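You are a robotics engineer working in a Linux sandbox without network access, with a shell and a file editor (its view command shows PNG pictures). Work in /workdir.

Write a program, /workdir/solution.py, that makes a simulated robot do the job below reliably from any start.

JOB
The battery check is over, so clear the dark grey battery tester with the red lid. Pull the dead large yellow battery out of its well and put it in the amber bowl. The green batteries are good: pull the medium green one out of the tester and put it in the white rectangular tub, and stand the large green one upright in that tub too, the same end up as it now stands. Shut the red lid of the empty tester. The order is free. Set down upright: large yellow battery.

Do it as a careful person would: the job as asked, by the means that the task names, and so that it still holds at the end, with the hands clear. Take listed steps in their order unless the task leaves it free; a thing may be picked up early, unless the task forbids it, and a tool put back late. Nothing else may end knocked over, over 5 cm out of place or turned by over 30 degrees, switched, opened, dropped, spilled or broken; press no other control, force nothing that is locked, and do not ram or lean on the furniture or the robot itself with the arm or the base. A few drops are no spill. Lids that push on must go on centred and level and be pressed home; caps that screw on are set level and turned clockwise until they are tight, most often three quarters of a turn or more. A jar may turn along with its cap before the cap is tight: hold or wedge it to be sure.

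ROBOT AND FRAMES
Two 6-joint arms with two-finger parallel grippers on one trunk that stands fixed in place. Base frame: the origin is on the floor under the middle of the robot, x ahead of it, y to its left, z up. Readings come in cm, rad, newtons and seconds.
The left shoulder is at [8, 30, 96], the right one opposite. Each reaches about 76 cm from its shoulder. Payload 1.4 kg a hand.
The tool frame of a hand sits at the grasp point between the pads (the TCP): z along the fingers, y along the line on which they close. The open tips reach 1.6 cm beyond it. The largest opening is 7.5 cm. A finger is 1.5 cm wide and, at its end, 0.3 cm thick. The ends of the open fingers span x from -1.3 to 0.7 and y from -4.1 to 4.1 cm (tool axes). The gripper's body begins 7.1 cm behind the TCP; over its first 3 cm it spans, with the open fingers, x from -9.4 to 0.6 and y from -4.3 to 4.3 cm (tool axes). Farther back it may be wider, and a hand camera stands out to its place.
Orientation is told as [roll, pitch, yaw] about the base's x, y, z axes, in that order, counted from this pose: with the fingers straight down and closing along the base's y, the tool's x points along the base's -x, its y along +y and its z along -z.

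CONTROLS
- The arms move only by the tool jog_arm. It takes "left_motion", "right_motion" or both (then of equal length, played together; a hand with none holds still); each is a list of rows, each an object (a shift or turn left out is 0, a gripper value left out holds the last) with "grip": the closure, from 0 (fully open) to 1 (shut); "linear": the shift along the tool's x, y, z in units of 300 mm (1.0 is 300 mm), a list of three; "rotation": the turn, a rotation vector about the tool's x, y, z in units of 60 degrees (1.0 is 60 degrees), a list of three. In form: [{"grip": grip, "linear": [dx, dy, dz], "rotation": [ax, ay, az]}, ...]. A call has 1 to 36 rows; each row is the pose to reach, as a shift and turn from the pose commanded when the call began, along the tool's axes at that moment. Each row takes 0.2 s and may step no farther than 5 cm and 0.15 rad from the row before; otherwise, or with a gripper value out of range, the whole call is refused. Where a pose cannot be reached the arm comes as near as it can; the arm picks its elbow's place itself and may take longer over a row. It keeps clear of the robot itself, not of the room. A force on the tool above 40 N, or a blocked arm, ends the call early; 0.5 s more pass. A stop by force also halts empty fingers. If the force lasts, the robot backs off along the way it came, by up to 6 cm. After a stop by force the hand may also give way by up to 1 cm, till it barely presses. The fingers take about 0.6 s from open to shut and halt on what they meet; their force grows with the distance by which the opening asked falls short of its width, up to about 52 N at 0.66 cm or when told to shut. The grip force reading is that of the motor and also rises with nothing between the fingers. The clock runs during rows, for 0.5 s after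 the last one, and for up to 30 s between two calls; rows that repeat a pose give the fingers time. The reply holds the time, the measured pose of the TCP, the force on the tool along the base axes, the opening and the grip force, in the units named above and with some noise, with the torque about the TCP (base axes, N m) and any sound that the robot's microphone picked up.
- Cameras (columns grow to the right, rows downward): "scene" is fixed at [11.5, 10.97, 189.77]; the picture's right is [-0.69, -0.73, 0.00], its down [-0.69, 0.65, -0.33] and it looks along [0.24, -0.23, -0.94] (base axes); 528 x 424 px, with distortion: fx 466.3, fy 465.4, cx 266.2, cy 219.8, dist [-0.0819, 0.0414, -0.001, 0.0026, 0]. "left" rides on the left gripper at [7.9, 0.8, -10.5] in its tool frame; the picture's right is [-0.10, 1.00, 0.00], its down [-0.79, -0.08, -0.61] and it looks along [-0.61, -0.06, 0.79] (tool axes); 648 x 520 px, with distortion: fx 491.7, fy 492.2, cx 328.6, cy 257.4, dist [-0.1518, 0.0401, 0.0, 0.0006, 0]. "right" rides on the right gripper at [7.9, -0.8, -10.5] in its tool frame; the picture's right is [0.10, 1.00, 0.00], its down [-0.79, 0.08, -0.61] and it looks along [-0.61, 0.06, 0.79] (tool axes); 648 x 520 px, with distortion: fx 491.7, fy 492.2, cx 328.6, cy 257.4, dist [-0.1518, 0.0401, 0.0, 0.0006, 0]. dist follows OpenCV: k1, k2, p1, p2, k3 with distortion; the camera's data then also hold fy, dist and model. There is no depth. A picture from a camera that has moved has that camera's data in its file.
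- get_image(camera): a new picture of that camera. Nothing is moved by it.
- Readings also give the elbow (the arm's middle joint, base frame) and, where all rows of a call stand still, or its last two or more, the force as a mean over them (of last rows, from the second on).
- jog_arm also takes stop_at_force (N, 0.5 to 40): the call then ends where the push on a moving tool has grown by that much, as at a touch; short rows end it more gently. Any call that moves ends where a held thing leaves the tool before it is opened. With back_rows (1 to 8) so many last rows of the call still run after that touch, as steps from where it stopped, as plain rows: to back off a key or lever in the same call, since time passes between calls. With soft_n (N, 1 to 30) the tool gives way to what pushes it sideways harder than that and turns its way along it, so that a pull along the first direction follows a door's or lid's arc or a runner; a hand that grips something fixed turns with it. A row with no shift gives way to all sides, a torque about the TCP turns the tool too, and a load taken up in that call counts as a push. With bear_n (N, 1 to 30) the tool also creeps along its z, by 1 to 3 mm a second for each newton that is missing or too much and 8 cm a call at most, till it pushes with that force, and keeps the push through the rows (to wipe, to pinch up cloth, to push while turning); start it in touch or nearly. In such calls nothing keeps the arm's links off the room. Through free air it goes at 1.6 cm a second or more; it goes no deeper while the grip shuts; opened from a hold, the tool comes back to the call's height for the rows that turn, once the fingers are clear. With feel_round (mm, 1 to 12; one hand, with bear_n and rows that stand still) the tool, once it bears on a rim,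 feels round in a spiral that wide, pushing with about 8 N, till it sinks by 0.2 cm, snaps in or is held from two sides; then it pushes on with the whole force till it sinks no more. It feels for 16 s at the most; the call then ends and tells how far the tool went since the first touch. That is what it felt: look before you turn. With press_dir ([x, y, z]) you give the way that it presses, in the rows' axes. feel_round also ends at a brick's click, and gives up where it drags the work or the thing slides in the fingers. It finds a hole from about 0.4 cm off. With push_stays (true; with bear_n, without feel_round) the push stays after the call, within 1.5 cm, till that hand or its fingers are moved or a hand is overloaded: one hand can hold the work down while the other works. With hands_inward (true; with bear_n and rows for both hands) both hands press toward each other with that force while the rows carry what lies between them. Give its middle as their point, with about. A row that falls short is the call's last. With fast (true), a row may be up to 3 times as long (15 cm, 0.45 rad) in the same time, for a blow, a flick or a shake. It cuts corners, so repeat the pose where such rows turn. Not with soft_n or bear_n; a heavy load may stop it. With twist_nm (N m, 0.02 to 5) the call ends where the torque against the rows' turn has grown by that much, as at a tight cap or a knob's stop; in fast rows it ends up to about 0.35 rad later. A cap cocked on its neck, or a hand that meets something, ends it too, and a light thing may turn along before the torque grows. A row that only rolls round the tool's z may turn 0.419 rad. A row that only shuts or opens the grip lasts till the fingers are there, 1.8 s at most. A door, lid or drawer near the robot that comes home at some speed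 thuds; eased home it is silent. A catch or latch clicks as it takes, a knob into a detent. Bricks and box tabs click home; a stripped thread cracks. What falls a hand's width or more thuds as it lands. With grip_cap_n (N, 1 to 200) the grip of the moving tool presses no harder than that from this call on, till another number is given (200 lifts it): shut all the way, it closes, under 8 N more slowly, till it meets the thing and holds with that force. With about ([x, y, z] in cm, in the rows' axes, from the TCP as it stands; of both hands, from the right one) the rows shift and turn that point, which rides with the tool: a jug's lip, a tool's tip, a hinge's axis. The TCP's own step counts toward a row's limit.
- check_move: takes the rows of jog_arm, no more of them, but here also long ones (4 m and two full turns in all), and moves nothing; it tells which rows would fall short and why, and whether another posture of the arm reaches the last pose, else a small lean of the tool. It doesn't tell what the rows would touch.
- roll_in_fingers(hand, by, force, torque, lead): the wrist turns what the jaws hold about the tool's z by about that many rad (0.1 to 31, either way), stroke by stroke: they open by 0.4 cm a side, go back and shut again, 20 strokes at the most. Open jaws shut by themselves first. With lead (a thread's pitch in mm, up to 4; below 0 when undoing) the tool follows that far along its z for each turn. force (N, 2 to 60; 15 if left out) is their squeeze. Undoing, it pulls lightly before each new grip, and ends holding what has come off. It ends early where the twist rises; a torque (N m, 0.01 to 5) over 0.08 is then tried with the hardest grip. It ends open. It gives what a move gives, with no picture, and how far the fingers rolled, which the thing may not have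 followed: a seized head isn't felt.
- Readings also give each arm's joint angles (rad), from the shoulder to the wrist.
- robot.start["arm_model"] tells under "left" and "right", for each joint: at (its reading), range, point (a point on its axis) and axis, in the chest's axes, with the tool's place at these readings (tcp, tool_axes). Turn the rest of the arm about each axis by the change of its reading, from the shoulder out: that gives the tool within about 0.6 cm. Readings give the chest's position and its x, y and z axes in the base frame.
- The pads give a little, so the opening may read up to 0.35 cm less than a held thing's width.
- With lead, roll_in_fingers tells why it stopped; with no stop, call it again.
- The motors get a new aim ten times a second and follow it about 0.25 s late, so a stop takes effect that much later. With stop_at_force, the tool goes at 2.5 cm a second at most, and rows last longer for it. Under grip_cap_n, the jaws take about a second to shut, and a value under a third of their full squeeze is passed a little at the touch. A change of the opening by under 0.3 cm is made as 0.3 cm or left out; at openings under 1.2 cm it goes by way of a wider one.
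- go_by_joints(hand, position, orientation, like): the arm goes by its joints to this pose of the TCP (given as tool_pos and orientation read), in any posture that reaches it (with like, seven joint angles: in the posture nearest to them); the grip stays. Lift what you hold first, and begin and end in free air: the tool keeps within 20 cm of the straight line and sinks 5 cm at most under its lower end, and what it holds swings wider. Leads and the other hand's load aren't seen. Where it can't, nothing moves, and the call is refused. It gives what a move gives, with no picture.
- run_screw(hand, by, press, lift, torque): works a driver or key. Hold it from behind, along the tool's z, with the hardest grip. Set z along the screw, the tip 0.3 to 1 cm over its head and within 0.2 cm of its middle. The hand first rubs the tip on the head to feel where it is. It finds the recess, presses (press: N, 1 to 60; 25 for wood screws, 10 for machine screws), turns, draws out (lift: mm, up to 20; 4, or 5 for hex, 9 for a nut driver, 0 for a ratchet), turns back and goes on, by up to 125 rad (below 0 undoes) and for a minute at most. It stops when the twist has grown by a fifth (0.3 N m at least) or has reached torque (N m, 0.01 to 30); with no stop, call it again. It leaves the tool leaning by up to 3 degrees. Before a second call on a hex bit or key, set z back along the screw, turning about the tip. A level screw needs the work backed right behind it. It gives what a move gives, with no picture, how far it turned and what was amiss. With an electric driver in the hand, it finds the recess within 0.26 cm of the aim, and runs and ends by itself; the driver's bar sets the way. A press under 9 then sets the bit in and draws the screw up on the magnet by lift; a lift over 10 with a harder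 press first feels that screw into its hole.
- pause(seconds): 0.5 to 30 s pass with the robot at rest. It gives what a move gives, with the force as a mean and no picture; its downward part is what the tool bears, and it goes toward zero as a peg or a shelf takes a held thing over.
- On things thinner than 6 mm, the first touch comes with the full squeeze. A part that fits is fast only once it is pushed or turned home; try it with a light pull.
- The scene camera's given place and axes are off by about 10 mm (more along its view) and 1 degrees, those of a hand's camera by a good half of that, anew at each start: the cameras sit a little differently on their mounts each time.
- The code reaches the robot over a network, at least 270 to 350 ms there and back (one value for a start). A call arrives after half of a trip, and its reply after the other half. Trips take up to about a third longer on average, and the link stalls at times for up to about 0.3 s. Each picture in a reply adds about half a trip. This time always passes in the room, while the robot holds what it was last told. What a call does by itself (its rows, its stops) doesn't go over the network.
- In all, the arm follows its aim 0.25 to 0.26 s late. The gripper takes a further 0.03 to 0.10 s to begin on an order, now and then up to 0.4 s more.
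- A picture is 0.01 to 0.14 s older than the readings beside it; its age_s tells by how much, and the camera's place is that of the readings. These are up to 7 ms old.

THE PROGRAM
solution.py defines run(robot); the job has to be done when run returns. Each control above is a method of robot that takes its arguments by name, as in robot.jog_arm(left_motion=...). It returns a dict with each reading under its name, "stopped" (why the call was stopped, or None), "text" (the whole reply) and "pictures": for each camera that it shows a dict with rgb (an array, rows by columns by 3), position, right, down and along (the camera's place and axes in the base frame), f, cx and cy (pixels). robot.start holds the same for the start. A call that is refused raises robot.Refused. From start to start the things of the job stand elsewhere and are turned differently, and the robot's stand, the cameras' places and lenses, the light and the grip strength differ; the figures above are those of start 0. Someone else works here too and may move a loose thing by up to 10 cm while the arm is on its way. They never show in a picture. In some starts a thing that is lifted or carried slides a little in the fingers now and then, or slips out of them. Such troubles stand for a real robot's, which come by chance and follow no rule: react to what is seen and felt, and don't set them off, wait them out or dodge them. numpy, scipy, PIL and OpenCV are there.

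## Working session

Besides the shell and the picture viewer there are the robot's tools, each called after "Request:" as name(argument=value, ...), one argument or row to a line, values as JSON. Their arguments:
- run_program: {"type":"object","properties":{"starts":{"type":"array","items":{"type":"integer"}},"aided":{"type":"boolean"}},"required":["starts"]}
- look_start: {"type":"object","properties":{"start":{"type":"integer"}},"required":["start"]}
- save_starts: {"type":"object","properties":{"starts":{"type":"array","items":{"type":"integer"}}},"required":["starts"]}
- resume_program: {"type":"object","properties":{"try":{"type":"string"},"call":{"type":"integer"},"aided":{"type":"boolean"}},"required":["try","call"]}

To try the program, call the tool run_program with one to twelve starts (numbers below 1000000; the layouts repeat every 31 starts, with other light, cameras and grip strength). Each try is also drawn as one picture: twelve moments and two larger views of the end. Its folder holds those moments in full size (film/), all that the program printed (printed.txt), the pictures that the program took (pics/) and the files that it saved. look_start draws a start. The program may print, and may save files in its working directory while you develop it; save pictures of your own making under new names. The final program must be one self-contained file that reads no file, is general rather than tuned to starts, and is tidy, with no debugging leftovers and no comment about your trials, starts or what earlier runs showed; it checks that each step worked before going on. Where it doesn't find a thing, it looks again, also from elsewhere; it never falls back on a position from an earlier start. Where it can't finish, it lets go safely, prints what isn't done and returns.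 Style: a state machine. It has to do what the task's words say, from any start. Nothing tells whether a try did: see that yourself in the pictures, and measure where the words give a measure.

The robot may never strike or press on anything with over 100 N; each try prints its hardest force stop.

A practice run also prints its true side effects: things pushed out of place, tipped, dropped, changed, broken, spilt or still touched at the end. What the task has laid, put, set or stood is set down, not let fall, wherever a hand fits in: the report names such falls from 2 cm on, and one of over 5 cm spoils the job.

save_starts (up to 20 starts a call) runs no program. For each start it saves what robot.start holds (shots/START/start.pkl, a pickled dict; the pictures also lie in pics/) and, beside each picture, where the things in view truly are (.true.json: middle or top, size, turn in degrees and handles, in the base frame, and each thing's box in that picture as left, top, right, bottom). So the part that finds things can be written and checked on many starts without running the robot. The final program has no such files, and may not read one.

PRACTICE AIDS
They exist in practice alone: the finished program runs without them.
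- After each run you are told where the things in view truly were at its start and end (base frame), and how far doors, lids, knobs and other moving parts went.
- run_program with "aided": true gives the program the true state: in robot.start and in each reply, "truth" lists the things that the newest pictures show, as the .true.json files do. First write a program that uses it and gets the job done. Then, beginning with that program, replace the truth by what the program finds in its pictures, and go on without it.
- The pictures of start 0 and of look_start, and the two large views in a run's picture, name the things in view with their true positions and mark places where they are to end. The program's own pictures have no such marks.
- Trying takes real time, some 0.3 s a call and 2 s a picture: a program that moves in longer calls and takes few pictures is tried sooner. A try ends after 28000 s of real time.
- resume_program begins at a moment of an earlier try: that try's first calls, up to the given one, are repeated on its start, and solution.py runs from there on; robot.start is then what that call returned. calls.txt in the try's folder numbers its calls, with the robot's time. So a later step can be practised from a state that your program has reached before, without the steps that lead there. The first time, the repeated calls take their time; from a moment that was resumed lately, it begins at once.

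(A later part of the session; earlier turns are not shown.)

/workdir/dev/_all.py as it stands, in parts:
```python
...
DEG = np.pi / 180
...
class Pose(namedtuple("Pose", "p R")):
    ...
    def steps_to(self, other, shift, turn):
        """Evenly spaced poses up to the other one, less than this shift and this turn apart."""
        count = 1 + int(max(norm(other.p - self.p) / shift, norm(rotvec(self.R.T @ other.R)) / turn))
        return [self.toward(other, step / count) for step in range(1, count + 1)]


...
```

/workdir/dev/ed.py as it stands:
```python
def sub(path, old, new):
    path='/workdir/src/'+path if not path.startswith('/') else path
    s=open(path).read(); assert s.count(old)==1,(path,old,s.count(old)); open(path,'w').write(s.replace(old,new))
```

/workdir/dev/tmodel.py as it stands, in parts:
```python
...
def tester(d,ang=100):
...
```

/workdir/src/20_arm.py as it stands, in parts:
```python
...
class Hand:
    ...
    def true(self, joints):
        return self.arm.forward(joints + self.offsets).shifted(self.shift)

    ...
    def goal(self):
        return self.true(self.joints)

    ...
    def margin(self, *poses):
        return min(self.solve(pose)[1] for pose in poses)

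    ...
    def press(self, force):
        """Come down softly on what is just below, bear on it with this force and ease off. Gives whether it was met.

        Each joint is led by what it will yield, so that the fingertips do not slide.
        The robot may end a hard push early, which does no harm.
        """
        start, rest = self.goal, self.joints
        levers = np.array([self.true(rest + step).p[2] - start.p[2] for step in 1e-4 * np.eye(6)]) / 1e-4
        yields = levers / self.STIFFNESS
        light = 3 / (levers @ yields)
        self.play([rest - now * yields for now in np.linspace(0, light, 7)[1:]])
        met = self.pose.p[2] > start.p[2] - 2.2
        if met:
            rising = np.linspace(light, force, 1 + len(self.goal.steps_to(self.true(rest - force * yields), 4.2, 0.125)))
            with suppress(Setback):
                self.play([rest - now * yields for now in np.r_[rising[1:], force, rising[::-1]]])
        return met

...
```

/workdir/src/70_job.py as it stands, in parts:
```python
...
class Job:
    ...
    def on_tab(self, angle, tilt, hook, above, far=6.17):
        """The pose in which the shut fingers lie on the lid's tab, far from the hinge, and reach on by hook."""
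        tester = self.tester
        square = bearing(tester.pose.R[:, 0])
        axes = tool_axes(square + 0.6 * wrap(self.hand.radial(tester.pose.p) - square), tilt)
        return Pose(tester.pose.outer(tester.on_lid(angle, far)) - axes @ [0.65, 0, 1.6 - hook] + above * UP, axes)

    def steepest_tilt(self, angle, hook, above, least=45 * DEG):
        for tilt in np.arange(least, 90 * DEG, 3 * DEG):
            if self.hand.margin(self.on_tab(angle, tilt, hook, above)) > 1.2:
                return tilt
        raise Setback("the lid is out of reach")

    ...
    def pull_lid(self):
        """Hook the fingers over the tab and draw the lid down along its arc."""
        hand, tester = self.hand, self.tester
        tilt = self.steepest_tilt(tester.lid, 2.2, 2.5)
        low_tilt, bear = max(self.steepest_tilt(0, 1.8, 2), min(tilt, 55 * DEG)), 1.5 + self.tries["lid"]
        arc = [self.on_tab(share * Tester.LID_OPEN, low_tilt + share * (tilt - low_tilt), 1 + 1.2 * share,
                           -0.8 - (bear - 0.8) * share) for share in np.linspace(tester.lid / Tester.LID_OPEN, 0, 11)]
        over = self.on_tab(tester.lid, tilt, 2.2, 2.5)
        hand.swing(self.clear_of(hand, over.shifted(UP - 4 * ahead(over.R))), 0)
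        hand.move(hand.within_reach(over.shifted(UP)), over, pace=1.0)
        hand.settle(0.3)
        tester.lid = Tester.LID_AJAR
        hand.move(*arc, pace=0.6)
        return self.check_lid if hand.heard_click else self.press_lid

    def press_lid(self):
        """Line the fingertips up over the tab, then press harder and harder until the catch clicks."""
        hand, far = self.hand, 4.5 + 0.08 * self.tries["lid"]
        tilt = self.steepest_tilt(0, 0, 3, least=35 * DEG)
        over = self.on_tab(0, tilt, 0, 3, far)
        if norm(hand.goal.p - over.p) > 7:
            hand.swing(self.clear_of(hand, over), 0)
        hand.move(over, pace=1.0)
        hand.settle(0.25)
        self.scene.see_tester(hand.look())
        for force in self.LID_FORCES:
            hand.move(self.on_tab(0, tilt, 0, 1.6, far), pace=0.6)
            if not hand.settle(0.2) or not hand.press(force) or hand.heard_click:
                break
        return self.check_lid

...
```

```bash
cd /workdir && cat src/40_things.py src/50_scene.py
```

```text
# ---------------------------------------------------------------- the things of the job

class Cell:
    """A battery. Its pose is that of its middle, with z toward the banded end."""

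    def __init__(self, name, colour, radius, length, label, well, home, upright):
        self.name, self.colour, self.radius, self.length = name, colour, radius, length
        self.label, self.well, self.home, self.upright = label, well, home, upright
        self.in_well, self.handled, self.set_down = well is not None, False, False
        self.sure_of_ends = np.inf if self.in_well else 0
        self.pose = self.last_place = None
        self.model = Model(self.parts(np.zeros(3), "bare"))
        self.rims = np.array([radius * heading(angle) + share * length * UP
                              for angle in np.arange(8) * 45 * DEG for share in (-0.5, 0, 0.5)])

    def lose(self, place):
        self.in_well, self.pose, self.last_place, self.sure_of_ends = False, None, place, 0

    def weigh_ends(self, evidence):
        """Add up what the pictures say about which end is which, and turn the pose round if they are against it."""
        if self.sure_of_ends < 2 or evidence < 0:
            self.sure_of_ends += evidence
        if self.sure_of_ends < 0:
            self.pose, self.sure_of_ends = end_for_end(self, self.pose), -self.sure_of_ends

    def span(self, kind):
        """How far apart the fingers stay in this kind of grasp."""
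        return self.length if kind == "ends" else 2 * self.radius

    def release_opening(self, held):
        return FULL_OPENING if abs(held.R[1, 2]) > 0.7 else 2 * self.radius + 1.8

    def released(self, pose):
        """Where the battery comes to rest when it is let go: one that leans a little rocks onto its end."""
        axis = pose.R[:, 2]
        if abs(axis[2]) < 0.8:
            return pose.turned(between(axis, axis * [1, 1, 0]), pose.p)
        end = np.sign(axis[2]) * axis
        return Pose(pose.p + self.length / 2 * (UP - end), np.eye(3) if axis[2] > 0 else FINGERS_DOWN)

    def height(self, pose):
        """How high the middle is over the floor when the battery rests like this."""
        return self.length / 2 * abs(pose.R[2, 2]) + self.radius * norm(pose.R[:2, 2])

    def parts(self, middle, ends):
        """The label, the band above it and the metal foot."""
        foot, top = middle[2] - self.length / 2, middle[2] + self.length / 2
        return [Cylinder(self.colour, self.radius, foot + 0.04, foot + self.label, middle[:2]),
                Cylinder(ends, self.radius, foot + self.label, top - 0.15, middle[:2]),
                Cylinder(ends, self.radius - 0.03, foot, foot + 0.04, middle[:2])]


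class Tester:
    """The battery tester. Its frame lies on the counter under the lid's hinge, x pointing behind it."""

    NAME, LEAST_SCORE = "tester", 0.5
    HINGE = np.array([0, 0, 7.7])
    MIDDLE = np.array([-3, 0, 5.0])
    LID_OPEN, LID_AJAR = 100 * DEG, 4 * DEG
    BODY = [Box("dark", [-7.89, -5.97, 0], [0.38, 5.97, 1.07]),
            Box("dark", [-7.89, -5.97, 1], [-5.93, 5.97, 2.52]),
            Box("dark", [-0.4, -2.93, 1], [0.4, 2.93, 7.2]),
            Box("pale", [-7.6, -5.21, 2.52], [-5.83, 1.55, 2.54]),
            Cylinder("dark", 2.13, 1, 2.79, (-3, 3.4)),
            Cylinder("dark", 1.68, 1, 3.93, (-3, -0.8)),
            Cylinder("dark", 1.08, 1, 3.8, (-3, -4.09))]

    def __init__(self):
        self.pose, self.lid = None, self.LID_OPEN

    def lid_parts(self, angle):
        pose = Pose(self.HINGE, rot([0, angle, 0]))
        return [Box("red", [-4.56, -5.51, -0.11], [0.29, 5.51, 0.15], pose),
                Box("red", [-6.17, -1.44, -0.11], [-4.46, 1.44, 0.15], pose)]

    def on_lid(self, angle, far):
        """The point of the lid's middle line that far from the hinge, in the tester's frame."""
        return self.HINGE + far * np.array([-np.cos(angle), 0, np.sin(angle)])

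    def model(self, cells, lid=None):
        held = [part for cell in cells if cell.in_well for part in cell.parts(cell.well, "plain")]
        return Model(self.BODY + self.lid_parts(self.lid if lid is None else lid) + held)

    def blocks(self):
        """Back, front, half width and height of the base, the wells and the lid."""
        tab = self.on_lid(self.lid, 6.2)
        return [(0.4, -7.9, 6, 2.5), (0.4, -5.1, 5.5, 3.9), (max(0.4, tab[0]), min(-0.4, tab[0]), 5.5, tab[2] + 0.2)]

    def depth(self, points):
        """How far inside the base the points lie, seen from above."""
        return ([4.15, 6] - np.abs(self.pose.inner(points)[..., :2] + [3.75, 0])).min(-1)


class Tub:
    """The white rectangular tub, with its long side along x."""

    NAME, LEAST_SCORE = "tub", 0.47
    HALF = np.array([10.0, 7.0])
    HEIGHT, FLOOR, WALL = 4.0, 0.4, 0.8
    WALLS = Model([Box("plain", [-10, -7, 0], [10, -6.7, 4]), Box("plain", [-10, 6.7, 0], [10, 7, 4]),
                   Box("plain", [-10, -7, 0], [-9.7, 7, 4]), Box("plain", [9.7, -7, 0], [10, 7, 4])])

    def __init__(self):
        self.pose = None

    def spots(self):
        return self.pose.outer([[x, y, self.FLOOR] for x in (-5.5, -4, -2, 0, 2, 4, 5.5) for y in (-2.5, 0, 2.5)])

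    def depth(self, points):
        """How far inside the rim the points lie, seen from above."""
        return (self.HALF - np.abs(self.pose.inner(points)[..., :2])).min(-1)


class Bowl:
    """The shallow amber bowl."""

    NAME, LEAST_SCORE = "bowl", 0.55
    RADIUS, HEIGHT, FLOOR, WALL = 9.8, 4.5, 0.7, 2.5

    def __init__(self):
        self.pose = None

    def spots(self):
        ring = [2 * heading(angle) for angle in np.arange(8) * 45 * DEG]
        return self.pose.outer([0 * UP] + ring) + self.FLOOR * UP

    def depth(self, points):
        """How far inside the rim the points lie, seen from above."""
        return self.RADIUS - norm(self.pose.inner(points)[..., :2])


def job_cells():
    return [Cell("large green battery", "green", 1.62, 6.1, 4.8, None, "tub", True),
            Cell("large yellow battery", "yellow", 1.62, 6.1, 4.85, np.array([-3, 3.4, 4.25]), "bowl", True),
            Cell("medium green battery", "green", 1.27, 5.0, 3.9, np.array([-3, -0.8, 4.8]), "tub", False)]


def sight_tester(view, model, guess, span):
    """Fit the tester in a hand's picture, searching span pixels round the guess."""
    shift, _ = slide(view, model, guess, span, 4)
    middle = guess.outer(Tester.MIDDLE)
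    turn = view.camera.R @ (np.array([-shift[1], shift[0], 0]) / view.focal[0])
    guess = guess.turned(turn, view.camera.p)
    return fit([(view, model)], guess, guess.outer(Tester.MIDDLE), spread_of([1.5] * 3, [0.08] * 3))


def lid_angle(view, tester, pose):
    """The angle at which the lid's outline meets most red edges."""
    def match(angle):
        _, pixels, normals, ranks = trace(view, tester.model([], angle), pose)
        red = (ranks == 0) & view.shows(pixels)
        inner, outer = (sample(view.maps["red"], pixels[red] + side * normals[red]) for side in (-2.5, 2.5))
        return (inner - outer).sum() / (red.sum() + 20)

    return max(np.arange(0, 101) * DEG, key=match)


def sight_cell(view, cell, guess, shifts, turns, axes=np.eye(3)):
    """Fit a battery in a hand's picture near a guess; shifts and turns (in these axes) tell how near."""
    ray = guess.p - view.camera.p
    pixels_per_cm = view.focal[0] / norm(ray)
    labels, spread = view.label_view(cell.colour, norm(ray)), spread_of(shifts, turns, axes)
    starts = []
    for scale in (0.86, 0.93, 1, 1.07, 1.15):
        start = guess.shifted((scale - 1) * ray)
        shift, contrast = slide(labels, cell.model, start, 1.5 * pixels_per_cm, max(2, int(pixels_per_cm / 12)))
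        starts.append((contrast, start.shifted(view.camera.R[:, :2] @ shift * scale / pixels_per_cm)))
    reaches = np.maximum(3, np.round(pixels_per_cm * np.array([0.4, 0.3, 0.2, 0.14, 0.1])))
    fits = [fit([(labels, cell.model)], guess, guess.p, spread, reaches, start)
            for _, start in sorted(starts, key=lambda pair: pair[0])[-3:]]
    pose, found = max(fits, key=lambda pair: pair[1] - 0.02 * norm((pair[0].p - guess.p) @ axes / shifts) ** 2)
    return pose, found * (label_share(view, cell.model, pose, 0) > 0.25)


def stands(pose):
    return pose.R[2, 2] > 0.975


def on_end(pose):
    return abs(pose.R[2, 2]) > 0.975


def lies(pose):
    return abs(pose.R[2, 2]) < 0.25


def has_moved(pose, before, angle):
    return norm(pose.p - before.p) > 2 or pose.R[:, 2] @ before.R[:, 2] < np.cos(angle)


def sight_resting(view, cell, guess, doubt):
    """Fit a battery that stands, lies or leans within doubt cm of a guess."""
    turns = [0.02, 0.02, 0] if on_end(guess) else [0.06, 0.06, 0.25] if lies(guess) else [0.2, 0.2, 0.2]
    pose, found = sight_cell(view, cell, guess, [doubt, doubt, 0.35 if lies(guess) else 0.6], turns)
    if on_end(pose):
        pose = Pose(pose.p, np.eye(3) if stands(pose) else FINGERS_DOWN)
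    return pose, found


def end_for_end(cell, pose):
    """The pose that leaves the label where it is and has the band at its other end."""
    return pose.turned(np.pi * pose.R[:, 0], pose.outer([0, 0, (cell.label - cell.length) / 2]))


def plus_mark(view, cell, pose):
    """How clearly the ring beyond the label bears a mark in the label's colour, from 0 to 1."""
    facing = bearing(pose.inner(view.camera.p))
    heights = cell.label - cell.length / 2 + np.linspace(0.35, 0.85, 6)
    points = pose.outer([cell.radius * heading(facing + turn) + height * UP
                         for height, turn in product(heights, np.linspace(-76, 76, 39) * DEG)])
    r, g, b = (sample(layer, view.project(points)) for layer in np.moveaxis(view.image, 2, 0))
    tints, seen = (g - (r if cell.colour == "green" else b)) / (g + 12), view.sees(points)
    marks = [ring[shown] - np.percentile(ring[shown], 70)
             for ring, shown in zip(tints.reshape(6, -1), seen.reshape(6, -1)) if shown.sum() > 6]
    return ramp(np.percentile(np.concatenate(marks), 98.5), 0.07, 0.2) if marks else 0.0


def bare_edges(view, cell, pose):
    """The share of the outline of a battery's band and foot that lies on sharp edges, however faint."""
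    points, pixels, normals, ranks = trace(view, cell.model, pose)
    bare = (ranks == Model.BARE) & view.sees(pose.outer(points))
    pixels, normals = pixels[bare, None], normals[bare, None]
    reach = 4.5 + 0.13 * view.focal[0] / norm(pose.p - view.camera.p)
    across = pixels + np.arange(-reach, reach + 0.1, 0.5)[:, None] * normals
    profile = np.mean([sample(view.maps["pale"], across + along * normals @ [[0, 1], [-1, 0]])
                       for along in np.linspace(-3, 3, 5)], 0)
    slope = profile[:, 6:] - profile[:, :-6]
    sharp = np.abs(slope[:, 6:-6] - (slope[:, :-12] + slope[:, 12:]) / 2).max(1)
    return (ramp(sharp, 0.015, 0.05).sum() + 0.8 * 4) / (len(sharp) + 4)


def end_evidence(view, cell, pose):
    """How much a picture says that a battery has its band where the pose has it, and not at the other end."""
    this, other = (bare_edges(view, cell, way) + 0.5 * plus_mark(view, cell, way)
                   for way in (pose, end_for_end(cell, pose)))
    return this - other


def spot_cell(view, cell, pixel, floor):
    """Fit a battery to a patch of its colour. Standing is taken as likelier than lying, and that than leaning."""
    distance = norm(view.on_plane(pixel, floor + cell.radius) - view.camera.p)
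    labels, pixels_per_cm = view.label_view(cell.colour, distance), view.focal[0] / distance

    def guess(tilt, yaw):
        pose = Pose(0 * UP, rot(yaw * DEG * UP) @ rot([0, tilt * DEG, 0]))
        to_middle = (cell.length - cell.label) / 2 * pose.R[:, 2]
        label = view.on_plane(pixel, floor + cell.height(pose) - to_middle[2])
        pose = pose.shifted(label + to_middle)
        shift, contrast = slide(labels, cell.model, pose, 2 * pixels_per_cm, max(2, int(pixels_per_cm / 7)))
        shifted = view.on_plane(pixel + shift, label[2])
        return contrast, pose if shifted is None else pose.shifted(shifted - label)

    groups = [[guess(0, 0), guess(180, 0)], [guess(90, yaw) for yaw in range(0, 360, 20)],
              [guess(tilt, yaw) for tilt in (30, 55, 125) for yaw in range(0, 360, 30)]]
    sights = [sight_resting(view, cell, pose, 3) for group in groups
              for _, pose in sorted(group, key=lambda pair: pair[0])[-3:]]
    return max(sights, key=lambda pair: pair[1] + 0.16 * on_end(pair[0]) + 0.1 * lies(pair[0]))


def label_share(view, model, pose, if_unseen):
    """How much of a label, the model's first part, shows its colour where the picture should show it."""
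    part, eye = model.parts[0], pose.inner(view.camera.p)
    across = np.linspace(-0.8, 0.8, 7) * part.radius
    points = np.stack(np.meshgrid(across, across, np.linspace(*part.ends, 12)[1:-1]), -1).reshape(-1, 3)
    points = points[norm(points[:, :2]) < 0.85 * part.radius] + part.centre
    pixels = view.project(pose.outer(points))
    seen = view.sees(pose.outer(points)) & (model.cast(eye, points)[1] == 0)
    return np.mean(sample(view.maps[part.colour], pixels[seen]) > 0.35) if seen.sum() > 10 else if_unseen


def blobs(view, colour, least, known=()):
    """Middle pixel and area of each patch of a colour, the largest first. Known batteries are left out."""
    mask = ((view.maps[colour] > 0.4) & ~view.hidden).astype(np.uint8)
    for cell in known:
        corners = view.project(cell.pose.outer(1.15 * cell.rims)).astype(np.int32)
        cv2.fillConvexPoly(mask, cv2.convexHull(corners), 0)
    mask = cv2.morphologyEx(mask, cv2.MORPH_CLOSE, np.ones((5, 5), np.uint8))
    _, _, stats, middles = cv2.connectedComponentsWithStats(mask)
    areas = stats[1:, cv2.CC_STAT_AREA]
    return [(middles[1 + i], areas[i]) for i in np.argsort(-areas) if areas[i] >= least]


# ---------------------------------------------------------------- the scene camera

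class SceneView(View):
    """A picture from the fixed camera, in which the arms hide a part."""

    def __init__(self, picture, hands):
        super().__init__(picture)
        mask = np.zeros(self.hidden.shape, np.uint8)
        for hand in hands:
            for centre, radius in hand.body():
                pixels = (radius + (0.7 if hand.calibrated else 2)) * self.focal[0] / self.camera.inner(centre)[2]
                cv2.circle(mask, tuple(int(value) for value in self.project(centre)), int(pixels), 1, -1)
        self.hidden = mask > 0


class Chart:
    """The counter as seen from straight above, true to scale at one height."""

    STEP, BORDER = 0.25, 14

    def __init__(self, view, height, middle=(55, 0), half=(25, 55)):
        self.places = self.grid(*np.add(half, self.BORDER)) + [middle[0], middle[1], COUNTER + height]
        self.pixels = view.project(self.places).astype(np.float32)
        self.seen = np.float32(view.shows(self.pixels))

    def grid(self, *half):
        x, y = (np.arange(-round(far / self.STEP), round(far / self.STEP) + 1) * self.STEP for far in half)
        return np.stack(np.meshgrid(x, y, [0.0], indexing="ij"), -1)[:, :, 0]

    def draw(self, image):
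        return cv2.remap(np.float32(image), self.pixels, None, cv2.INTER_LINEAR)

    def mean(self, layer, kernel):
        """The layer's mean under a kernel that is set on every place. It shrinks where little is seen."""
        kernel = np.float32(kernel / np.abs(kernel).sum())
        total, weight = (cv2.filter2D(np.float32(image), -1, mask, borderType=cv2.BORDER_CONSTANT)
                         for image, mask in ((layer * self.seen, kernel), (self.seen, np.abs(kernel))))
        return total / (0.85 * weight + 0.15)

    def peak(self, score):
        inside = (slice(int(self.BORDER / self.STEP), -int(self.BORDER / self.STEP)),) * 2
        best = np.unravel_index(score[inside].argmax(), score[inside].shape)
        return score[inside][best], np.r_[self.places[inside][best][:2], COUNTER]


def find_bowl(view, *region):
    """The bowl is an orange disc. Gives how well it shows, and its pose."""
    chart = Chart(view, Bowl.HEIGHT - 0.3, *region)
    radius = norm(chart.grid(12, 12)) - Bowl.RADIUS
    orange = chart.draw(view.maps["orange"])
    rim = chart.mean(orange, (-2 < radius) & (radius < -0.2)) - chart.mean(orange, (0 < radius) & (radius < 1.8))
    score, place = chart.peak(0.7 * rim + 0.3 * chart.mean(orange, radius < 0))
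    return score, level(place)


def find_tub(view, *region):
    """The tub is a rectangle of straight edges round a pale, smooth floor. Gives how well it shows, and its pose."""
    chart = Chart(view, Tub.HEIGHT - 0.3, *region)
    light = chart.draw(view.maps["pale"])
    slope = np.gradient(light, axis=0) + 1j * np.gradient(light, axis=1)
    lines = slope ** 2 / (np.abs(slope) ** 2 + 0.02 ** 2)
    grid, options = chart.grid(13, 13), []
    plain = (np.abs(slope) < 0.02) & (light > np.percentile(light, 90) - 0.55)
    batteries = cv2.dilate(chart.draw(view.maps["green"]), np.ones((11, 11), np.uint8)) > 0.5
    floor = chart.mean(plain | batteries, norm(grid) < Tub.HALF[1] - 2)
    for yaw in np.arange(0, 180, 4) * DEG:
        inside = Tub.HALF - np.abs(level(0 * UP, yaw).inner(grid)[..., :2])
        band = np.exp(-0.5 * ((inside.min(-1) - 0.2) / 0.35) ** 2) * np.sign(inside[..., 1] - inside[..., 0])
        score, place = chart.peak(chart.mean((lines * np.exp(-2j * yaw)).real, band) * ramp(floor, 0, 0.6))
        options.append((score, level(place, yaw)))
    return max(options, key=lambda option: option[0])


def find_tester(view, model, lid):
    """The tester is fitted with the middle of its lid on each red patch. Gives how well it shows, and its pose."""
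    starts = []
    for pixel, _ in blobs(view, "red", 25)[:8]:
        place = view.on_plane(pixel, COUNTER + lid[2])
        for yaw in np.arange(-180, 180, 15) * DEG if place is not None else ():
            guess = level(place - rot(yaw * UP) @ lid, yaw)
            shift, contrast = slide(view, model, guess, 10, 1)
            shifted = view.on_plane(pixel + shift, place[2])
            starts.append((contrast, guess if shifted is None else guess.shifted(shifted - place)))
    spread = spread_of([2, 2, 0], [0, 0, 0.2])
    options = [fit([(view, model)], guess, guess.outer(Tester.MIDDLE), spread, (6, 4, 3, 3))[::-1]
               for _, guess in sorted(starts, key=lambda pair: pair[0])[-4:]]
    return max(options, key=lambda option: option[0], default=(0, None))


def above_or_beside(height, top, beside):
    """Distance from an upright solid, given the height of a point and how far it is beside the solid."""
    above = height - top
    return np.where((above > 0) & (beside > 0), np.hypot(above, beside), np.maximum(above, beside))


class Scene:
    """What is known of the things on the counter, and how pictures update it."""

    def __init__(self, robot, hands):
        self.robot, self.hands, self.cells = robot, hands, job_cells()
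        self.tester, self.tub, self.bowl = Tester(), Tub(), Bowl()
        self.counter = None

    # ---- what is known

    def home(self, cell):
        return getattr(self, cell.home)

    def others(self, cell):
        return [other for other in self.cells if other is not cell and other.pose is not None]

    def is_done(self, cell):
        return (cell.set_down and cell.pose is not None and self.home(cell).depth(cell.pose.p) > 0
                and (stands(cell.pose) or not cell.upright))

    def floor_at(self, points):
        in_bowl = self.bowl.depth(points)
        return (COUNTER + Tub.FLOOR * (self.tub.depth(points) > 0) + 2.5 * (self.tester.depth(points) > 0.5)
                + (Bowl.FLOOR + 3 * ramp(-in_bowl, -5, 0) ** 2) * (in_bowl > Bowl.WALL))

    def room(self, points, cell):
        """How far the points are from walls, tester and other batteries, less the doubt about their places."""
        high, rooms = points[..., 2] - COUNTER, []
        for home in (self.tub, self.bowl):
            beside = np.abs(home.depth(points) - home.WALL / 2) - home.WALL / 2
            rooms.append(above_or_beside(high, home.HEIGHT, beside) - 0.7)
        for other in self.others(cell):
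            if not (other.in_well and cell.in_well):
                local = other.pose.inner(points)
                beside = norm(local[..., :2]) - other.radius
                rooms.append(above_or_beside(np.abs(local[..., 2]), other.length / 2, beside) - 0.4)
        x, y, _ = np.moveaxis(self.tester.pose.inner(points), -1, 0)
        for back, front, wide, top in self.tester.blocks()[:1 if cell.in_well else 3]:
            rooms.append(above_or_beside(high, top, np.max([x - back, front - x, np.abs(y) - wide], 0)) - 0.3)
        return np.min(rooms, 0)

    def is_counter(self, spot):
        """Whether the counter, which is much paler than the floor, reaches well round this spot."""
        view = self.counter
        ring = view.project([spot + far * heading(angle) for far in (3, 5.5) for angle in np.arange(12) * 30 * DEG])
        pale = np.percentile(view.maps["pale"], 90) - 0.6
        return np.mean(view.shows(ring) & (sample(view.maps["pale"], ring) > pale)) > 0.9

    # ---- the tester, the tub and the bowl

    def look(self):
        return SceneView(self.robot.get_image(camera="scene")["pictures"]["scene"], self.hands)

    def find(self, view, thing, *region):
        if thing is self.tester:
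            return max((find_tester(view, thing.model(self.cells, lid), thing.on_lid(lid, 2.5))
                        for lid in {thing.lid, Tester.LID_OPEN}), key=lambda option: option[0])
        return (find_tub if thing is self.tub else find_bowl)(view, *region)

    def relocate(self, thing, pose):
        """Give a thing a new pose. The batteries in it go along."""
        for cell in self.cells:
            if thing is self.tester and cell.in_well:
                cell.pose = level(pose.outer(cell.well))
            elif thing is self.home(cell) and self.is_done(cell) and norm(pose.p - thing.pose.p) > 1:
                cell.pose = cell.pose.shifted(pose.p - thing.pose.p)
        thing.pose = pose

    def survey(self, view, things, strictness=1.0):
        """Find these things anew. Gives those that did not show."""
        missing = []
        for thing in things:
            score, pose = self.find(view, thing)
            if score > strictness * thing.LEAST_SCORE:
                self.relocate(thing, pose)
            else:
                missing.append(thing)
        return missing

    def follow(self, home):
        """Look whether the tub or bowl, which the arm may partly hide, has been moved. If so, take its new place."""
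        view = self.look()
        (here, _), (best, pose) = (self.find(view, home, home.pose.p, (far, far)) for far in (1.5, 12))
        moved = best > max(here + 0.15, home.LEAST_SCORE)
        if moved:
            self.relocate(home, pose)
        return moved

    def see_tester(self, view, model=None):
        """Update the tester from a hand's picture. Gives its pose as this picture shows it."""
        model, known = model or self.tester.model(self.cells), self.tester.pose
        pose, found = fit([(view, model)], known, known.outer(Tester.MIDDLE), spread_of([1] * 3, [0.02, 0.02, 0.04]))
        if found < 0.6:
            pose, found = max((pose, found), sight_tester(view, model, known, 240), key=lambda pair: pair[1])
        if found < 0.5:
            raise Setback("the tester is not where it was")
        upright = level(0 * UP, bearing(pose.R[:, 0]))
        self.tester.pose = upright.shifted(pose.outer(Tester.MIDDLE) - upright.outer(Tester.MIDDLE))
        for cell in self.cells:
            if cell.in_well:
                cell.pose = level(pose.outer(cell.well))
        return pose

    def see_lid(self, view):
        self.tester.lid = lid_angle(view, self.tester, self.see_tester(view, Model(Tester.BODY)))

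    # ---- the batteries

    def see_well(self, view, cell):
        """Update the tester, and look whether this battery is in its well."""
        pose = self.see_tester(view)
        cell.in_well = label_share(view, Model(cell.parts(cell.well, "plain") + Tester.BODY), pose, 1) > 0.15
        cell.pose = level(pose.outer(cell.well)) if cell.in_well else None
        return cell.in_well

    def check_well(self, view, cell):
        """Look whether a lost battery has gone back into its well."""
        seat = level(self.see_tester(view).outer(cell.well))
        self.screen(view, cell)
        pose, found = sight_resting(view, cell, seat, 1)
        if found > 0.5 and norm(pose.p - seat.p) < 0.7 and end_evidence(view, cell, seat) >= 0:
            cell.in_well, cell.pose, cell.sure_of_ends = True, seat, np.inf

    def screen(self, view, cell):
        """Tell the view what may hide a part of this battery."""
        view.screens = [(Tub.WALLS, self.tub.pose), (self.tester.model([]), self.tester.pose)]
        view.screens += [(other.model, other.pose) for other in self.others(cell)]

    def off_floor(self, cell, pose):
        """How far a battery in this pose is from the height at which it would rest there."""
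        return abs(pose.p[2] - self.floor_at(pose.p) - cell.height(pose))

    def see_cell(self, view, cell):
        """Update a battery from a hand's picture. Gives whether it is about where it was."""
        place = cell.pose.p
        if cell.in_well:
            there = self.see_well(view, cell)
        else:
            self.screen(view, cell)
            cell.pose, found = sight_resting(view, cell, cell.pose, 1.5)
            lies_still = lies(cell.pose) and norm(cell.pose.p - place) < 0.7
            there = found > (0.25 if lies_still else 0.4) and self.off_floor(cell, cell.pose) < 2.5
            cell.weigh_ends(end_evidence(view, cell, cell.pose))
        if not there:
            cell.lose(place)
        return there

    def spot(self, view, cell):
        """Search a hand's picture for a lost battery. One that the picture's edge cuts off needs another look.

        A battery that has not been handled yet still has its proper end up.
        """
        self.screen(view, cell)
        for pixel, area in blobs(view, cell.colour, 150, self.others(cell))[:5]:
            middle = view.on_plane(pixel, COUNTER + 2.5)
            if middle is None or norm(middle - view.camera.p) > 60 or view.on_plane(pixel, COUNTER + 7) is None:
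                continue
            if 0.15 < area / (2 * cell.radius * cell.label * (view.focal[0] / norm(middle - view.camera.p)) ** 2) < 2.5:
                pose, found = spot_cell(view, cell, pixel, self.floor_at(middle))
                if found > 0.55 and self.off_floor(cell, pose) < 1.7:
                    cell.last_place = pose.p
                    if view.shows(view.project(pose.outer(cell.rims))).mean() > 0.85:
                        cell.pose = pose
                        cell.weigh_ends(end_evidence(view, cell, pose) + (0 if cell.handled else 3 * pose.R[2, 2]))
                    return

    def take_stock(self, view):
        """Check the loose batteries that a hand's picture should show, and search it for the lost ones."""
        for cell in self.cells:
            if cell.pose is not None and not cell.in_well:
                self.screen(view, cell)
                if view.sees(cell.pose.outer(cell.rims)).mean() > 0.6 and norm(cell.pose.p - view.camera.p) < 42:
                    self.see_cell(view, cell)
        for cell in self.cells:
            if cell.pose is None:
                self.spot(view, cell)

    def patches(self, cell):
        """Places where the scene camera shows the colour of a lost battery, the likeliest first."""
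        view = self.look()
        near = self.tester.pose.p if cell.last_place is None else cell.last_place
        places = [view.on_plane(pixel, COUNTER + cell.radius)
                  for pixel, area in blobs(view, cell.colour, 15, self.others(cell)) if area < 900]
        return sorted((place for place in places if norm(place - near) < 35), key=lambda place: norm(place - near))
```

```bash
cd /workdir && cat dev/spy.py dev/res.py dev/sum.sh dev/lg.sh dev/ed.py; ls runs | tail -20; awk 'length>120 {print FILENAME": "FNR": "length}' src/*.py
```

```text
# ======== dev harness
import pickle, os, traceback
np.set_printoptions(precision=2, suppress=True, linewidth=200)
_LOG=[]; _N=[0]
def note(*a): print(*a, file=open('log.txt','a'))
class Spy:
    def __init__(s,r): s.r=r; s.start=r.start; s.Refused=r.Refused; s.truth=r.start.get('truth'); s.clock=0; s.seen=set()
    def __getattr__(s,name):
        def call(**kw):
            rep=getattr(s.r,name)(**kw); _LOG.append((name,{k:v for k,v in kw.items() if 'motion' not in k},rep))
            if rep.get('truth'): s.truth=rep['truth']
            if name=='get_image':
                T=[f"{t['name'].split()[0 if t['name'].endswith('y') else -1]}{t['centre']}"+(f"t{t['tilt']}" if t.get('tilt') else '')+(f"a{t['now']}" if 'now' in t else '') for t in rep.get('truth') or [] if 'batter' in t['name'] or 'bowl' in t['name']]
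                T=[t for t in T if t not in s.seen]; s.seen|=set(T)
                note(f"[{len(_LOG)}] pic {kw['camera']}",' '.join(sorted(T)))
            else:
                n='left' if 'left_motion' in kw else 'right'; s.clock=rep['clock']
                extra=[l for l in rep['text'].split('\n') if not l.startswith(('left_','right_','chest','clock')) and 'joints allow' not in l and l.strip()]
                note(f"[{len(_LOG)}] {n[0]} t={rep['clock']:.0f} n={len(kw.get(n+'_motion',[]))} read={np.array(rep[n+'_tool_pos'])} F={np.array(rep[n+'_ft_force'])} w={rep[n+'_width']} gf={rep[n+'_finger_force']}",rep['stopped'] or '',extra or '')
            return rep
        return call
def _overlay(view,items,txt=''):
    im=(255*(view.picture['rgb']/255.)**0.7).astype(np.uint8)
    for model,pose in items:
        for u in trace(view,model,pose)[1]:
            if np.abs(u).max()<3000: cv2.circle(im,tuple((u*16).astype(int)),16,(0,255,255),-1,cv2.LINE_AA,4)
    if isinstance(view,HandView): im=np.ascontiguousarray(im[::-1,::-1])
    cv2.putText(im,txt,(5,im.shape[0]-10),0,0.8,(255,0,255),2)
    _N[0]+=1; cv2.imwrite(f'o{len(_LOG):03d}_{_N[0]:03d}.jpg',im[...,::-1])
_fit=fit; _Q=[0]
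def _show(view,model,P,f):
    _overlay(view,[(model,P)],f'{len(_LOG)} f={f:.2f}'); note(f"     fit {P.p} up={P.R[:,2]} f={f:.2f}",f"tool {view.tool.inner(P.p)}" if hasattr(view,'tool') and norm(view.tool.p-P.p)<4 else '')
def fit(sights,*a,**k):
    P,f=_fit(sights,*a,**k)
    if not _Q[0]: _show(*sights[0],P,f)
    return P,f
_sc=sight_cell
def sight_cell(view,cell,*a,**k):
    _Q[0]=1; P,f=_sc(view,cell,*a,**k); _Q[0]=0; _show(view,cell.model,P,f)
    if hasattr(view,'tool'): _SIGHTS.append(_dumps(dict(n=len(_LOG),camera=view.camera,tool=view.tool,width=view.width,side=view.hand.side,screens=view.screens,cell=cell.name,args=a,pose=P,found=f)))
    return P,f
def _scored(name):
    f=globals()[name]
    def g(view,*a):
        _Q[0]=1; sc,P=f(view,*a); _Q[0]=0; note(f"     {name} {sc:.2f}",P and P.p[:2],P and round(bearing(P.R[:,0])/DEG)); return sc,P
    globals()[name]=g
for _n in ('find_tub','find_bowl','find_tester'): _scored(_n)
def _noted(cls,name,fmt):
    f=getattr(cls,name) if cls else globals()[name]
    def g(*a,**k):
        r=f(*a,**k); note('    ',name,fmt(r,*a)); return r
    setattr(cls,name,g) if cls else globals().__setitem__(name,g)
_noted(None,'lid_angle',lambda r,*a:round(r/DEG)); _noted(None,'end_evidence',lambda r,*a:round(float(r),2))
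_noted(Planner,'route',lambda r,*a:[x.p for x in r]); _noted(Scene,'patches',lambda r,*a:[x[:2] for x in r])
_noted(Planner,'plan',lambda r,s,c,h:(c.name,r and (r.hand.side,r.kind,round(float(r.cost),1))))
import io
_SNAP=[]; _SIGHTS=[]
class _P(pickle.Pickler):
    def persistent_id(s,o):
        if isinstance(o,Spy): return 'ROBOT'
        if isinstance(o,type) and globals().get(o.__name__) is o and o.__name__ not in('Rotation',): return o.__name__
        if isinstance(o,np.ndarray) and o.size>100000 and o.dtype!=np.uint8 and s.lean: return 'BIG'
        if isinstance(o,dict) and 'arm_model' in o and s.lean: return 'BIG'
def _dumps(o,lean=True):
    b=io.BytesIO(); p=_P(b); p.lean=lean; p.dump(o); return b.getvalue()
_OLD=[False]
class _Old(tuple):
    def __new__(c,*a): return tuple.__new__(c,a)
def _loads(b,robot=None):
    u=pickle.Unpickler(io.BytesIO(b)); u.persistent_load=lambda k: robot if k=='ROBOT' else None if k=='BIG' else _Old if k in('Place','Grasp','Spot','Way') and _OLD[0] else globals()[k]
    return u.load()
def _snap(job):
    c=job.scene.counter; job.scene.counter=None; a=job.planner; job.planner=a.tried
    b=_dumps(job); job.scene.counter=c; job.planner=a; return b
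def restore(run_dir,call,robot,state=None):
    """the job as it was at the last state boundary at or before that call"""
    n,name,b=[x for x in pickle.load(open(f'/workdir/runs/{run_dir}/snap.pkl','rb')) if x[0]<=call and state in(None,x[1])][-1]
    _OLD[0]=run_dir<'035'; job=_loads(b,robot); S,L=pickle.load(open(f'/workdir/runs/{run_dir}/log.pkl','rb'))
    job.planner=Planner(job.hands,job.scene)
    for c in job.cells: c.__dict__.setdefault('handled',True)
    if _OLD[0]:
        job.grasp=Grasp(0,job.hand,None,'top',5); job.place=None; job.tries.clear(); job.__dict__.setdefault('inspected',[])
        for c in job.cells: c.__dict__.setdefault('sure_of_ends',np.inf if c.pose is not None else 0); c.__dict__.setdefault('set_down',job.scene.home(c).depth(c.pose.p)>0 if c.pose is not None else False)
    for h in job.hands:
        if 'left_tool_pos' in robot.start: h.reply=robot.start
        elif h.reply is None: h.reply=S
        if n!=call: h.resync()
    pics=[e[2] for e in L[:n] if e[0]=='get_image' and e[1]['camera']=='scene']
    if pics: job.scene.counter=View(pics[0]['pictures']['scene'])
    return job,name
def _wrap(name):
    f=getattr(Job,name)
    def g(self):
        _SNAP.append((len(_LOG),name,_snap(self)))
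        x=''
        if name=='aim':
            A=self.grasp.axes; x=f"{self.grasp.kind} o{self.grasp.opening:.1f} {self.hand.side} t {standing_tilt(self.cell.pose.R[:,2]@A)/DEG:.0f} tilt {np.arccos(-A[2,2])/DEG:.0f} yaw {bearing(A[:,2])/DEG:.0f} slope {np.arcsin(A[2,1])/DEG:.0f} skew {np.arcsin(abs(self.cell.pose.R[:,2]@A[:,1]))/DEG:.0f} at {self.cell.pose.p} up {self.cell.pose.R[:,2]}"
        if name=='lower': x=f"place {self.place.spot.point} axis {self.place.way.axis} c{self.place.cost:.1f} {self.place.spot.is_home} held {self.held.p} {self.held.R[:,2]}"
        note(f"== {name}",self.cell.name if self.cell else '',x)
        try: return f(self)
        except Setback as e: note('!! SETBACK',name,e); raise
        except Exception as e: note('!! CRASH',name,traceback.format_exc()); raise
    g.__name__=name; setattr(Job,name,g)
import inspect,re
_src=open('/workdir/src/70_job.py').read().split('# ---- states',1)[1]
for _n in re.findall(r'    def (\w+)\(self\):',_src):
    if _n!='let_go': _wrap(_n)
_run=run
def run(robot):
    try: _run(Spy(robot))
    finally: _save(robot)
def _save(robot):
    pickle.dump((robot.start,_LOG),open('log.pkl','wb')); pickle.dump(_SNAP,open('snap.pkl','wb')); pickle.dump(_SIGHTS,open('sights.pkl','wb'))


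def run(robot):
    best=None
    for line in open('/workdir/dev/resume.txt'):
        d,call,*state=line.split(); call=int(call)
        t=[float(l.split()[1]) for l in open(f'/workdir/runs/{d}/calls.txt') if l.split()[0]==str(call)][0]
        gap=abs(t-robot.start['clock'])
        if best is None or gap<best[0]: best=(gap,d,int(state[1]) if len(state)>1 else call,state[0] if state else None)
    assert best[0]<1.5,best
    job,name=restore(best[1],best[2],robot,best[3])
    note('resumed',best,name)
    if name=='pull_lid' and best[1]<'020': name='check_lid'
    def first():
        del job.survey; return getattr(job,name)
    job.survey=first; job.run()
#!/bin/sh
# short trace of runs: sum.sh 018
for d in /workdir/runs/$1_start*; do echo "--- $(basename $d) $(grep -c '^\[' $d/log.txt) calls $(grep -o ' t=[0-9]*' $d/log.txt | tail -1) lid $(grep lid_angle $d/log.txt | awk '{printf "%s ",$2}') presses $(sed -n '/== press_lid/,/== check_lid/p' $d/log.txt | grep -c '^\[') clicks $(grep -c click $d/log.txt)"; awk '/^\[/{n=$1} /^!!/{print n, substr($0,12,110)} /^== (examine|hang|search)/{print n,$0}' $d/log.txt | head -${2:-14}; done
#!/bin/sh
# lg.sh RUN FROM TO : states, pictures and setbacks between two calls
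awk -v a=$2 -v b=$3 '/^\[/{n=substr($1,2)+0} n>=a&&n<=b' /workdir/runs/$1/log.txt | grep -v "find_\|^== \(recover\|survey\|calibrate\|choose\)\|pic scene *$" | if [ -z "$4" ]; then grep -v "^     fit\|^\[[0-9]*\] [lr] t=.*gf=[0-9.]* *$"; else cat; fi | sed 's/np.float64//; s/ battery//g; s/array//g; s/the commanded pose.*//' | cut -c1-210
def sub(path, old, new):
    path='/workdir/src/'+path if not path.startswith('/') else path
    s=open(path).read(); assert s.count(old)==1,(path,old,s.count(old)); open(path,'w').write(s.replace(old,new))
035_start3
036_start1
036_start4
036_start6
036_start7
037_start13
037_start14
037_start15
037_start19
037_start2
037_start5
038_start13
039_start3
040_start0
041_start13
042_start16
042_start17
042_start8
042_start9
043_start16
src/20_arm.py: 220: 121
```

```bash
cd /workdir && python3 - <<'E'
import sys; sys.path.insert(0,'/workdir/dev')
from ed import sub
sub('20_arm.py','''            rising = np.linspace(light, force, 1 + len(self.goal.steps_to(self.true(rest - force * yields), 4.2, 0.125)))
''','''            rows = len(self.goal.steps_to(self.true(rest - force * yields), 4.2, 0.125))
            rising = np.linspace(light, force, 1 + rows)
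''')
sub('70_job.py','''    def steepest_tilt(self, angle, hook, above, least=45 * DEG):
        for tilt in np.arange(least, 90 * DEG, 3 * DEG):
            if self.hand.margin(self.on_tab(angle, tilt, hook, above)) > 1.2:
''','''    def steepest_tilt(self, least, angle, *place):
        """The least tilt of the tool, from this one on, at which the hand gets to a place on the tab."""
        for tilt in np.arange(least, 90 * DEG, 3 * DEG):
            if self.hand.margin(self.on_tab(angle, tilt, *place)) > 1.2:
''')
sub('70_job.py','''        tilt = self.steepest_tilt(tester.lid, 2.2, 2.5)
        low_tilt, bear = max(self.steepest_tilt(0, 1.8, 2), min(tilt, 55 * DEG)), 1.5 + self.tries["lid"]
''','''        tilt = self.steepest_tilt(45 * DEG, tester.lid, 2.2, 2.5)
        low_tilt, bear = self.steepest_tilt(min(tilt, 55 * DEG), 0, 1.8, 2), 1.5 + self.tries["lid"]
''')
sub('70_job.py','''        tilt = self.steepest_tilt(0, 0, 3, least=35 * DEG)
''','''        tilt = self.steepest_tilt(35 * DEG, 0, 0, 3, far)
''')
E
echo "042_start16 214 press_lid" > dev/resume.txt; ./mk.sh dev/res.py; dev/lg.sh 042_start16 205 235 all | head -60
```

```text
2079 solution.py
[205] l t=357 n=5 read=[ 35.65 -13.23 107.36] F=[-1.2  0.2 -2.1] w=7.49 gf=0.1  
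[206] l t=360 n=9 read=[ 31.54  -8.18 107.83] F=[-6.2  9.3 -7.9] w=7.49 gf=0.1  
[207] pic left medium[38.0, -17.0, 94.3]
     fit [ 37.04 -18.11  93.93] up=[-0.    0.02  1.  ] f=0.81 
     end_evidence 0.68
== check_lid  
[208] l t=364 n=13 read=[ 39.15  15.08 107.95] F=[ 4.  -2.2  4. ] w=7.49 gf=0.0  
[209] pic left 
     fit [54.31 10.06 91.23] up=[-0.01 -0.    1.  ] f=0.93 
     lid_angle 100
== pull_lid  
[210] l t=368 n=8 read=[ 51.27  11.65 109.58] F=[-6.6  3.4 -5.2] w=0.0 gf=42.6  
[211] l t=370 n=8 read=[ 57.86   9.57 108.75] F=[-5.7  1.  -3.8] w=0.0 gf=42.6  
[212] l t=371 n=1 read=[ 58.06   9.4  108.28] F=[ 3.3 -1.4  3. ] w=0.0 gf=42.4  
[213] l t=372 n=1 read=[ 57.87   9.49 107.8 ] F=[ 0.7 -0.6  2.4] w=0.0 gf=42.2  
[214] l t=379 n=30 read=[ 50.91   9.04 101.31] F=[ 6.4 -2.5  5.5] w=0.0 gf=42.5  
== press_lid  
[215] l t=381 n=4 read=[ 49.96   9.49 102.18] F=[-8.   4.4 -4.2] w=0.0 gf=42.2  
[216] l t=382 n=1 read=[ 50.17   9.45 102.61] F=[-3.7  0.9 -1.9] w=0.0 gf=43.0  
[217] l t=383 n=3 read=[ 50.16   9.45 101.76] F=[ 1.1 -0.5  1.5] w=0.0 gf=42.5  
[218] l t=384 n=3 read=[ 50.43   9.34 101.46] F=[ 1.8 -0.3  2.8] w=0.0 gf=42.6  
[219] l t=386 n=3 read=[ 51.05   9.1  101.38] F=[ 3.2 -2.5  2.9] w=0.0 gf=42.5  
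[220] l t=387 n=3 read=[ 51.51   8.82 101.3 ] F=[ 4.  -1.5  5.6] w=0.0 gf=42.5  
[221] l t=390 n=7 read=[ 51.89   8.82 101.34] F=[ 2.3 -2.   1.3] w=0.0 gf=42.0  
[222] l t=393 n=11 read=[ 51.84   9.1  101.39] F=[ 6.  -3.4  2.1] w=0.0 gf=42.7  
[223] l t=397 n=15 read=[ 52.22   8.93 101.33] F=[-0.2  0.5 -1.6] w=0.0 gf=42.2  
[224] l t=401 n=17 read=[ 52.11   9.06 101.3 ] F=[-1.3  0.8 -1.6] w=0.0 gf=42.3  
[225] l t=404 n=19 read=[ 53.34   8.6  101.62] F=[-3.4  1.6  1.5] w=0.0 gf=42.5 stopped in row 11 (left hand): the arm was blocked (hand on something outside); 
== check_lid  
[226] l t=406 n=4 read=[ 49.52  10.2  104.49] F=[ 0.1  0.8 -3. ] w=7.46 gf=0.0  ['stops so far: 1']
[227] l t=408 n=8 read=[ 38.49  15.18 106.51] F=[ 5.8 -3.1  3.4] w=7.46 gf=0.1  ['stops so far: 1']
[228] pic left lid[52.4, 10.0, 99.3]a4.0 tester[50.9, 10.0, 95.0]
     fit [54.11  9.83 91.06] up=[-0.01  0.    1.  ] f=0.84 
     lid_angle 5
== press_lid  
[229] l t=411 n=5 read=[ 45.91  10.96 104.88] F=[-5.1  2.6 -3.2] w=0.0 gf=44.5  ['stops so far: 1']
[230] l t=413 n=5 read=[ 48.17   9.85 101.17] F=[-0.8  0.3  2. ] w=0.0 gf=44.6  ['stops so far: 1']
[231] l t=414 n=1 read=[ 48.99   9.59 101.37] F=[ 0.3 -0.2  1.8] w=0.0 gf=44.4  ['stops so far: 1']
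[232] l t=415 n=1 read=[ 49.08   9.61 101.35] F=[ 6.7 -2.9  4.8] w=0.0 gf=44.4  ['stops so far: 1']
[233] l t=416 n=1 read=[ 49.15   9.72 101.36] F=[ 0.1 -0.7 -0.8] w=0.0 gf=44.5  ['stops so far: 1']
[234] l t=417 n=1 read=[ 49.23   9.77 101.64] F=[ 1.2 -0.7 -0.8] w=0.0 gf=44.6  ['stops so far: 1']
[235] l t=418 n=3 read=[ 48.21   9.96 100.22] F=[-0.9  0.7  1.2] w=0.0 gf=44.1  ['stops so far: 1']
```

Request:
resume_program(
  try="042_start16",
  call=214,
)

```text
start 16: the program ran to its end; ended at 434 s after 24 calls; force stops 0; side effects: d cell3 was dropped, not set down; large battery was let fall 6 cm into its place; picture: runs/044_start16/film.png
truly, at the start (base frame, cm): large battery middle [52.0, 13.4, 95.6], turned -90.0 degrees; amber bowl middle [49.4, 32.0, 93.6], turned -177.0 degrees; medium battery middle [52.0, 9.2, 96.2], turned -90.0 degrees; battery tub middle [38.6, -20.2, 93.4], turned 111.0 degrees; large battery middle [43.2, 9.0, 94.4], turned -85.0 degrees; battery tester lid middle [55.4, 10.0, 101.3], turned to 100.0 degrees (shut 0.0, open 100.0); battery tester middle [51.2, 10.0, 95.0], turned -90.0 degrees; led candle middle [59.1, 47.4, 99.4], turned 10.0 degrees; headlamp band middle [54.0, -65.7, 93.1], its own corners [[48.3, -63.0, 91.5], [49.1, -55.4, 91.5], [49.1, -55.4, 94.7], [48.3, -63.0, 94.7]], 18% lying open; bunch of bananas middle [62.8, -42.6, 107.7], turned -90.0 degrees; banana stand middle [65.2, -40.8, 106.5], turned -90.0 degrees
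truly, at the end (base frame, cm): large battery middle [50.3, 30.7, 95.0], turned -96.0 degrees; amber bowl middle [49.4, 32.0, 93.6], turned -177.0 degrees; medium battery middle [38.0, -17.0, 94.3], turned -140.0 degrees; battery tub middle [38.6, -20.2, 93.4], turned 111.0 degrees; large battery middle [41.8, -23.3, 94.8], turned 9.0 degrees; battery tester lid middle [52.5, 10.1, 99.2], turned to -0.0 degrees (shut 0.0, open 100.0); headlamp switch middle [46.7, -59.0, 98.2], slid to -0.0 (shut 0.0, open 0.2); headlamp head middle [46.0, -58.9, 95.0], turned to 0.0 degrees (shut 0.0, open 60.0); headlamp middle [50.4, -59.4, 95.8], turned -96.0 degrees; led candle middle [59.1, 47.4, 99.4], turned 10.0 degrees; bunch of bananas middle [62.8, -42.6, 107.7], turned -90.0 degrees; led candle middle [59.4, -58.5, 100.6], turned 110.0 degrees; short flashlight switch middle [44.9, -73.9, 95.8], slid to -0.0 (shut 0.0, open 0.2); headlamp band middle [54.0, -65.7, 93.1], its own corners [[48.3, -63.0, 91.5], [49.1, -55.4, 91.5], [49.1, -55.4, 94.7], [48.3, -63.0, 94.7]], 18% lying open; short flashlight middle [45.5, -75.7, 98.8], turned -160.0 degrees; banana stand middle [65.2, -40.8, 106.5], turned -90.0 degrees
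truly, parts that move: battery tester lid turns from 0 (shut) to 100 (open) degrees: 100 at the start, 0 to 100 on the way, -0 at the end; headlamp switch slides from 0 (shut) to 2 (open) mm: -0 at the start, -0 to -0 on the way, -0 at the end; headlamp head turns from 0 (shut) to 60 (open) degrees: 0 at the start, 0 to 0 on the way, 0 at the end; short flashlight switch slides from 0 (shut) to 2 (open) mm: -0 at the start, -0 to -0 on the way, -0 at the end
The job is done.
```

```bash
cd /workdir && dev/lg.sh 044_start16 0 40 all | head -60
```

```text
resumed (0.0, '042_start16', 214, 'press_lid') press_lid
== press_lid  
[1] l t=381 n=6 read=[ 50.64   9.64 103.4 ] F=[-9.4  3.7 -5.3] w=0.0 gf=41.8  
[2] l t=382 n=1 read=[ 50.83   9.7  103.64] F=[ 5.  -3.6  3.2] w=0.0 gf=42.7  
[3] pic left 
     fit [53.85 10.4  91.24] up=[0.01 0.   1.  ] f=0.57 
     fit [53.84 10.4  91.24] up=[0.01 0.   1.  ] f=0.57 
[4] l t=384 n=3 read=[ 50.51  10.06 102.21] F=[ 6.8 -3.5  3.1] w=0.0 gf=42.2  
[5] l t=386 n=6 read=[ 49.96  10.34 101.42] F=[-1.1 -0.3  5.2] w=0.0 gf=42.3  
[6] l t=388 n=6 read=[ 49.92  10.33 101.34] F=[-5.2  3.2 -0.9] w=0.0 gf=42.6  
[7] l t=390 n=6 read=[ 50.62  10.05 102.52] F=[ 1.8  0.2 -0.3] w=0.0 gf=41.9  ['heard: click']
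[8] l t=392 n=6 read=[ 49.84  10.5  101.15] F=[-4.4  1.7  2.9] w=0.0 gf=43.0  
[9] l t=395 n=8 read=[ 49.9   10.53 101.22] F=[ 1.9 -0.9  1.9] w=0.0 gf=42.2  
== check_lid  
[10] l t=397 n=7 read=[ 47.62  10.94 104.72] F=[-0.8  0.7 -1.7] w=0.0 gf=42.1  
[11] l t=399 n=3 read=[ 45.    12.2  106.51] F=[ 2.8 -0.8 -0.1] w=7.46 gf=0.1  
[12] l t=402 n=11 read=[ 39.18  15.2  107.06] F=[ 3.6 -3.5  3.5] w=7.46 gf=0.1  
[13] pic left 
     fit [54.21  9.96 91.16] up=[-0.01  0.    1.  ] f=0.82 
     lid_angle 1
== inspect  
[14] l t=407 n=18 read=[ 27.28  43.12 108.63] F=[1.3 0.5 0.5] w=7.46 gf=0.1  
[16] r t=413 n=15 read=[ 30.92 -24.14 108.43] F=[2.  0.  2.5] w=7.49 gf=0.1  
[17] pic right 
     fit [ 41.7  -24.14  93.83] up=[ 0.01 -0.    1.  ] f=0.60 
     end_evidence -0.04
[18] r t=417 n=15 read=[ 28.16 -43.57 109.67] F=[-0.7  2.2 -3.5] w=7.49 gf=0.0  
[19] l t=420 n=11 read=[ 39.44  29.56 106.99] F=[-2.3  1.  -1.3] w=7.46 gf=0.0  
[20] pic left 
     fit [48.87 30.94 95.25] up=[-0.03 -0.01  1.  ] f=0.70 
     end_evidence 0.82
[21] l t=424 n=11 read=[ 27.34  43.05 108.65] F=[1.6 0.4 0.8] w=7.46 gf=0.0  
[22] r t=428 n=18 read=[ 26.78 -20.4  108.4 ] F=[-1.5 -0.6 -2.9] w=7.49 gf=0.0  
[23] pic right 
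     fit [ 37.08 -17.93  93.9 ] up=[0.01 0.02 1.  ] f=0.79 
     end_evidence 0.26
== finish  
[24] r t=434 n=18 read=[ 28.08 -43.49 109.61] F=[0.1 3.1 0.2] w=7.49 gf=0.0  
```

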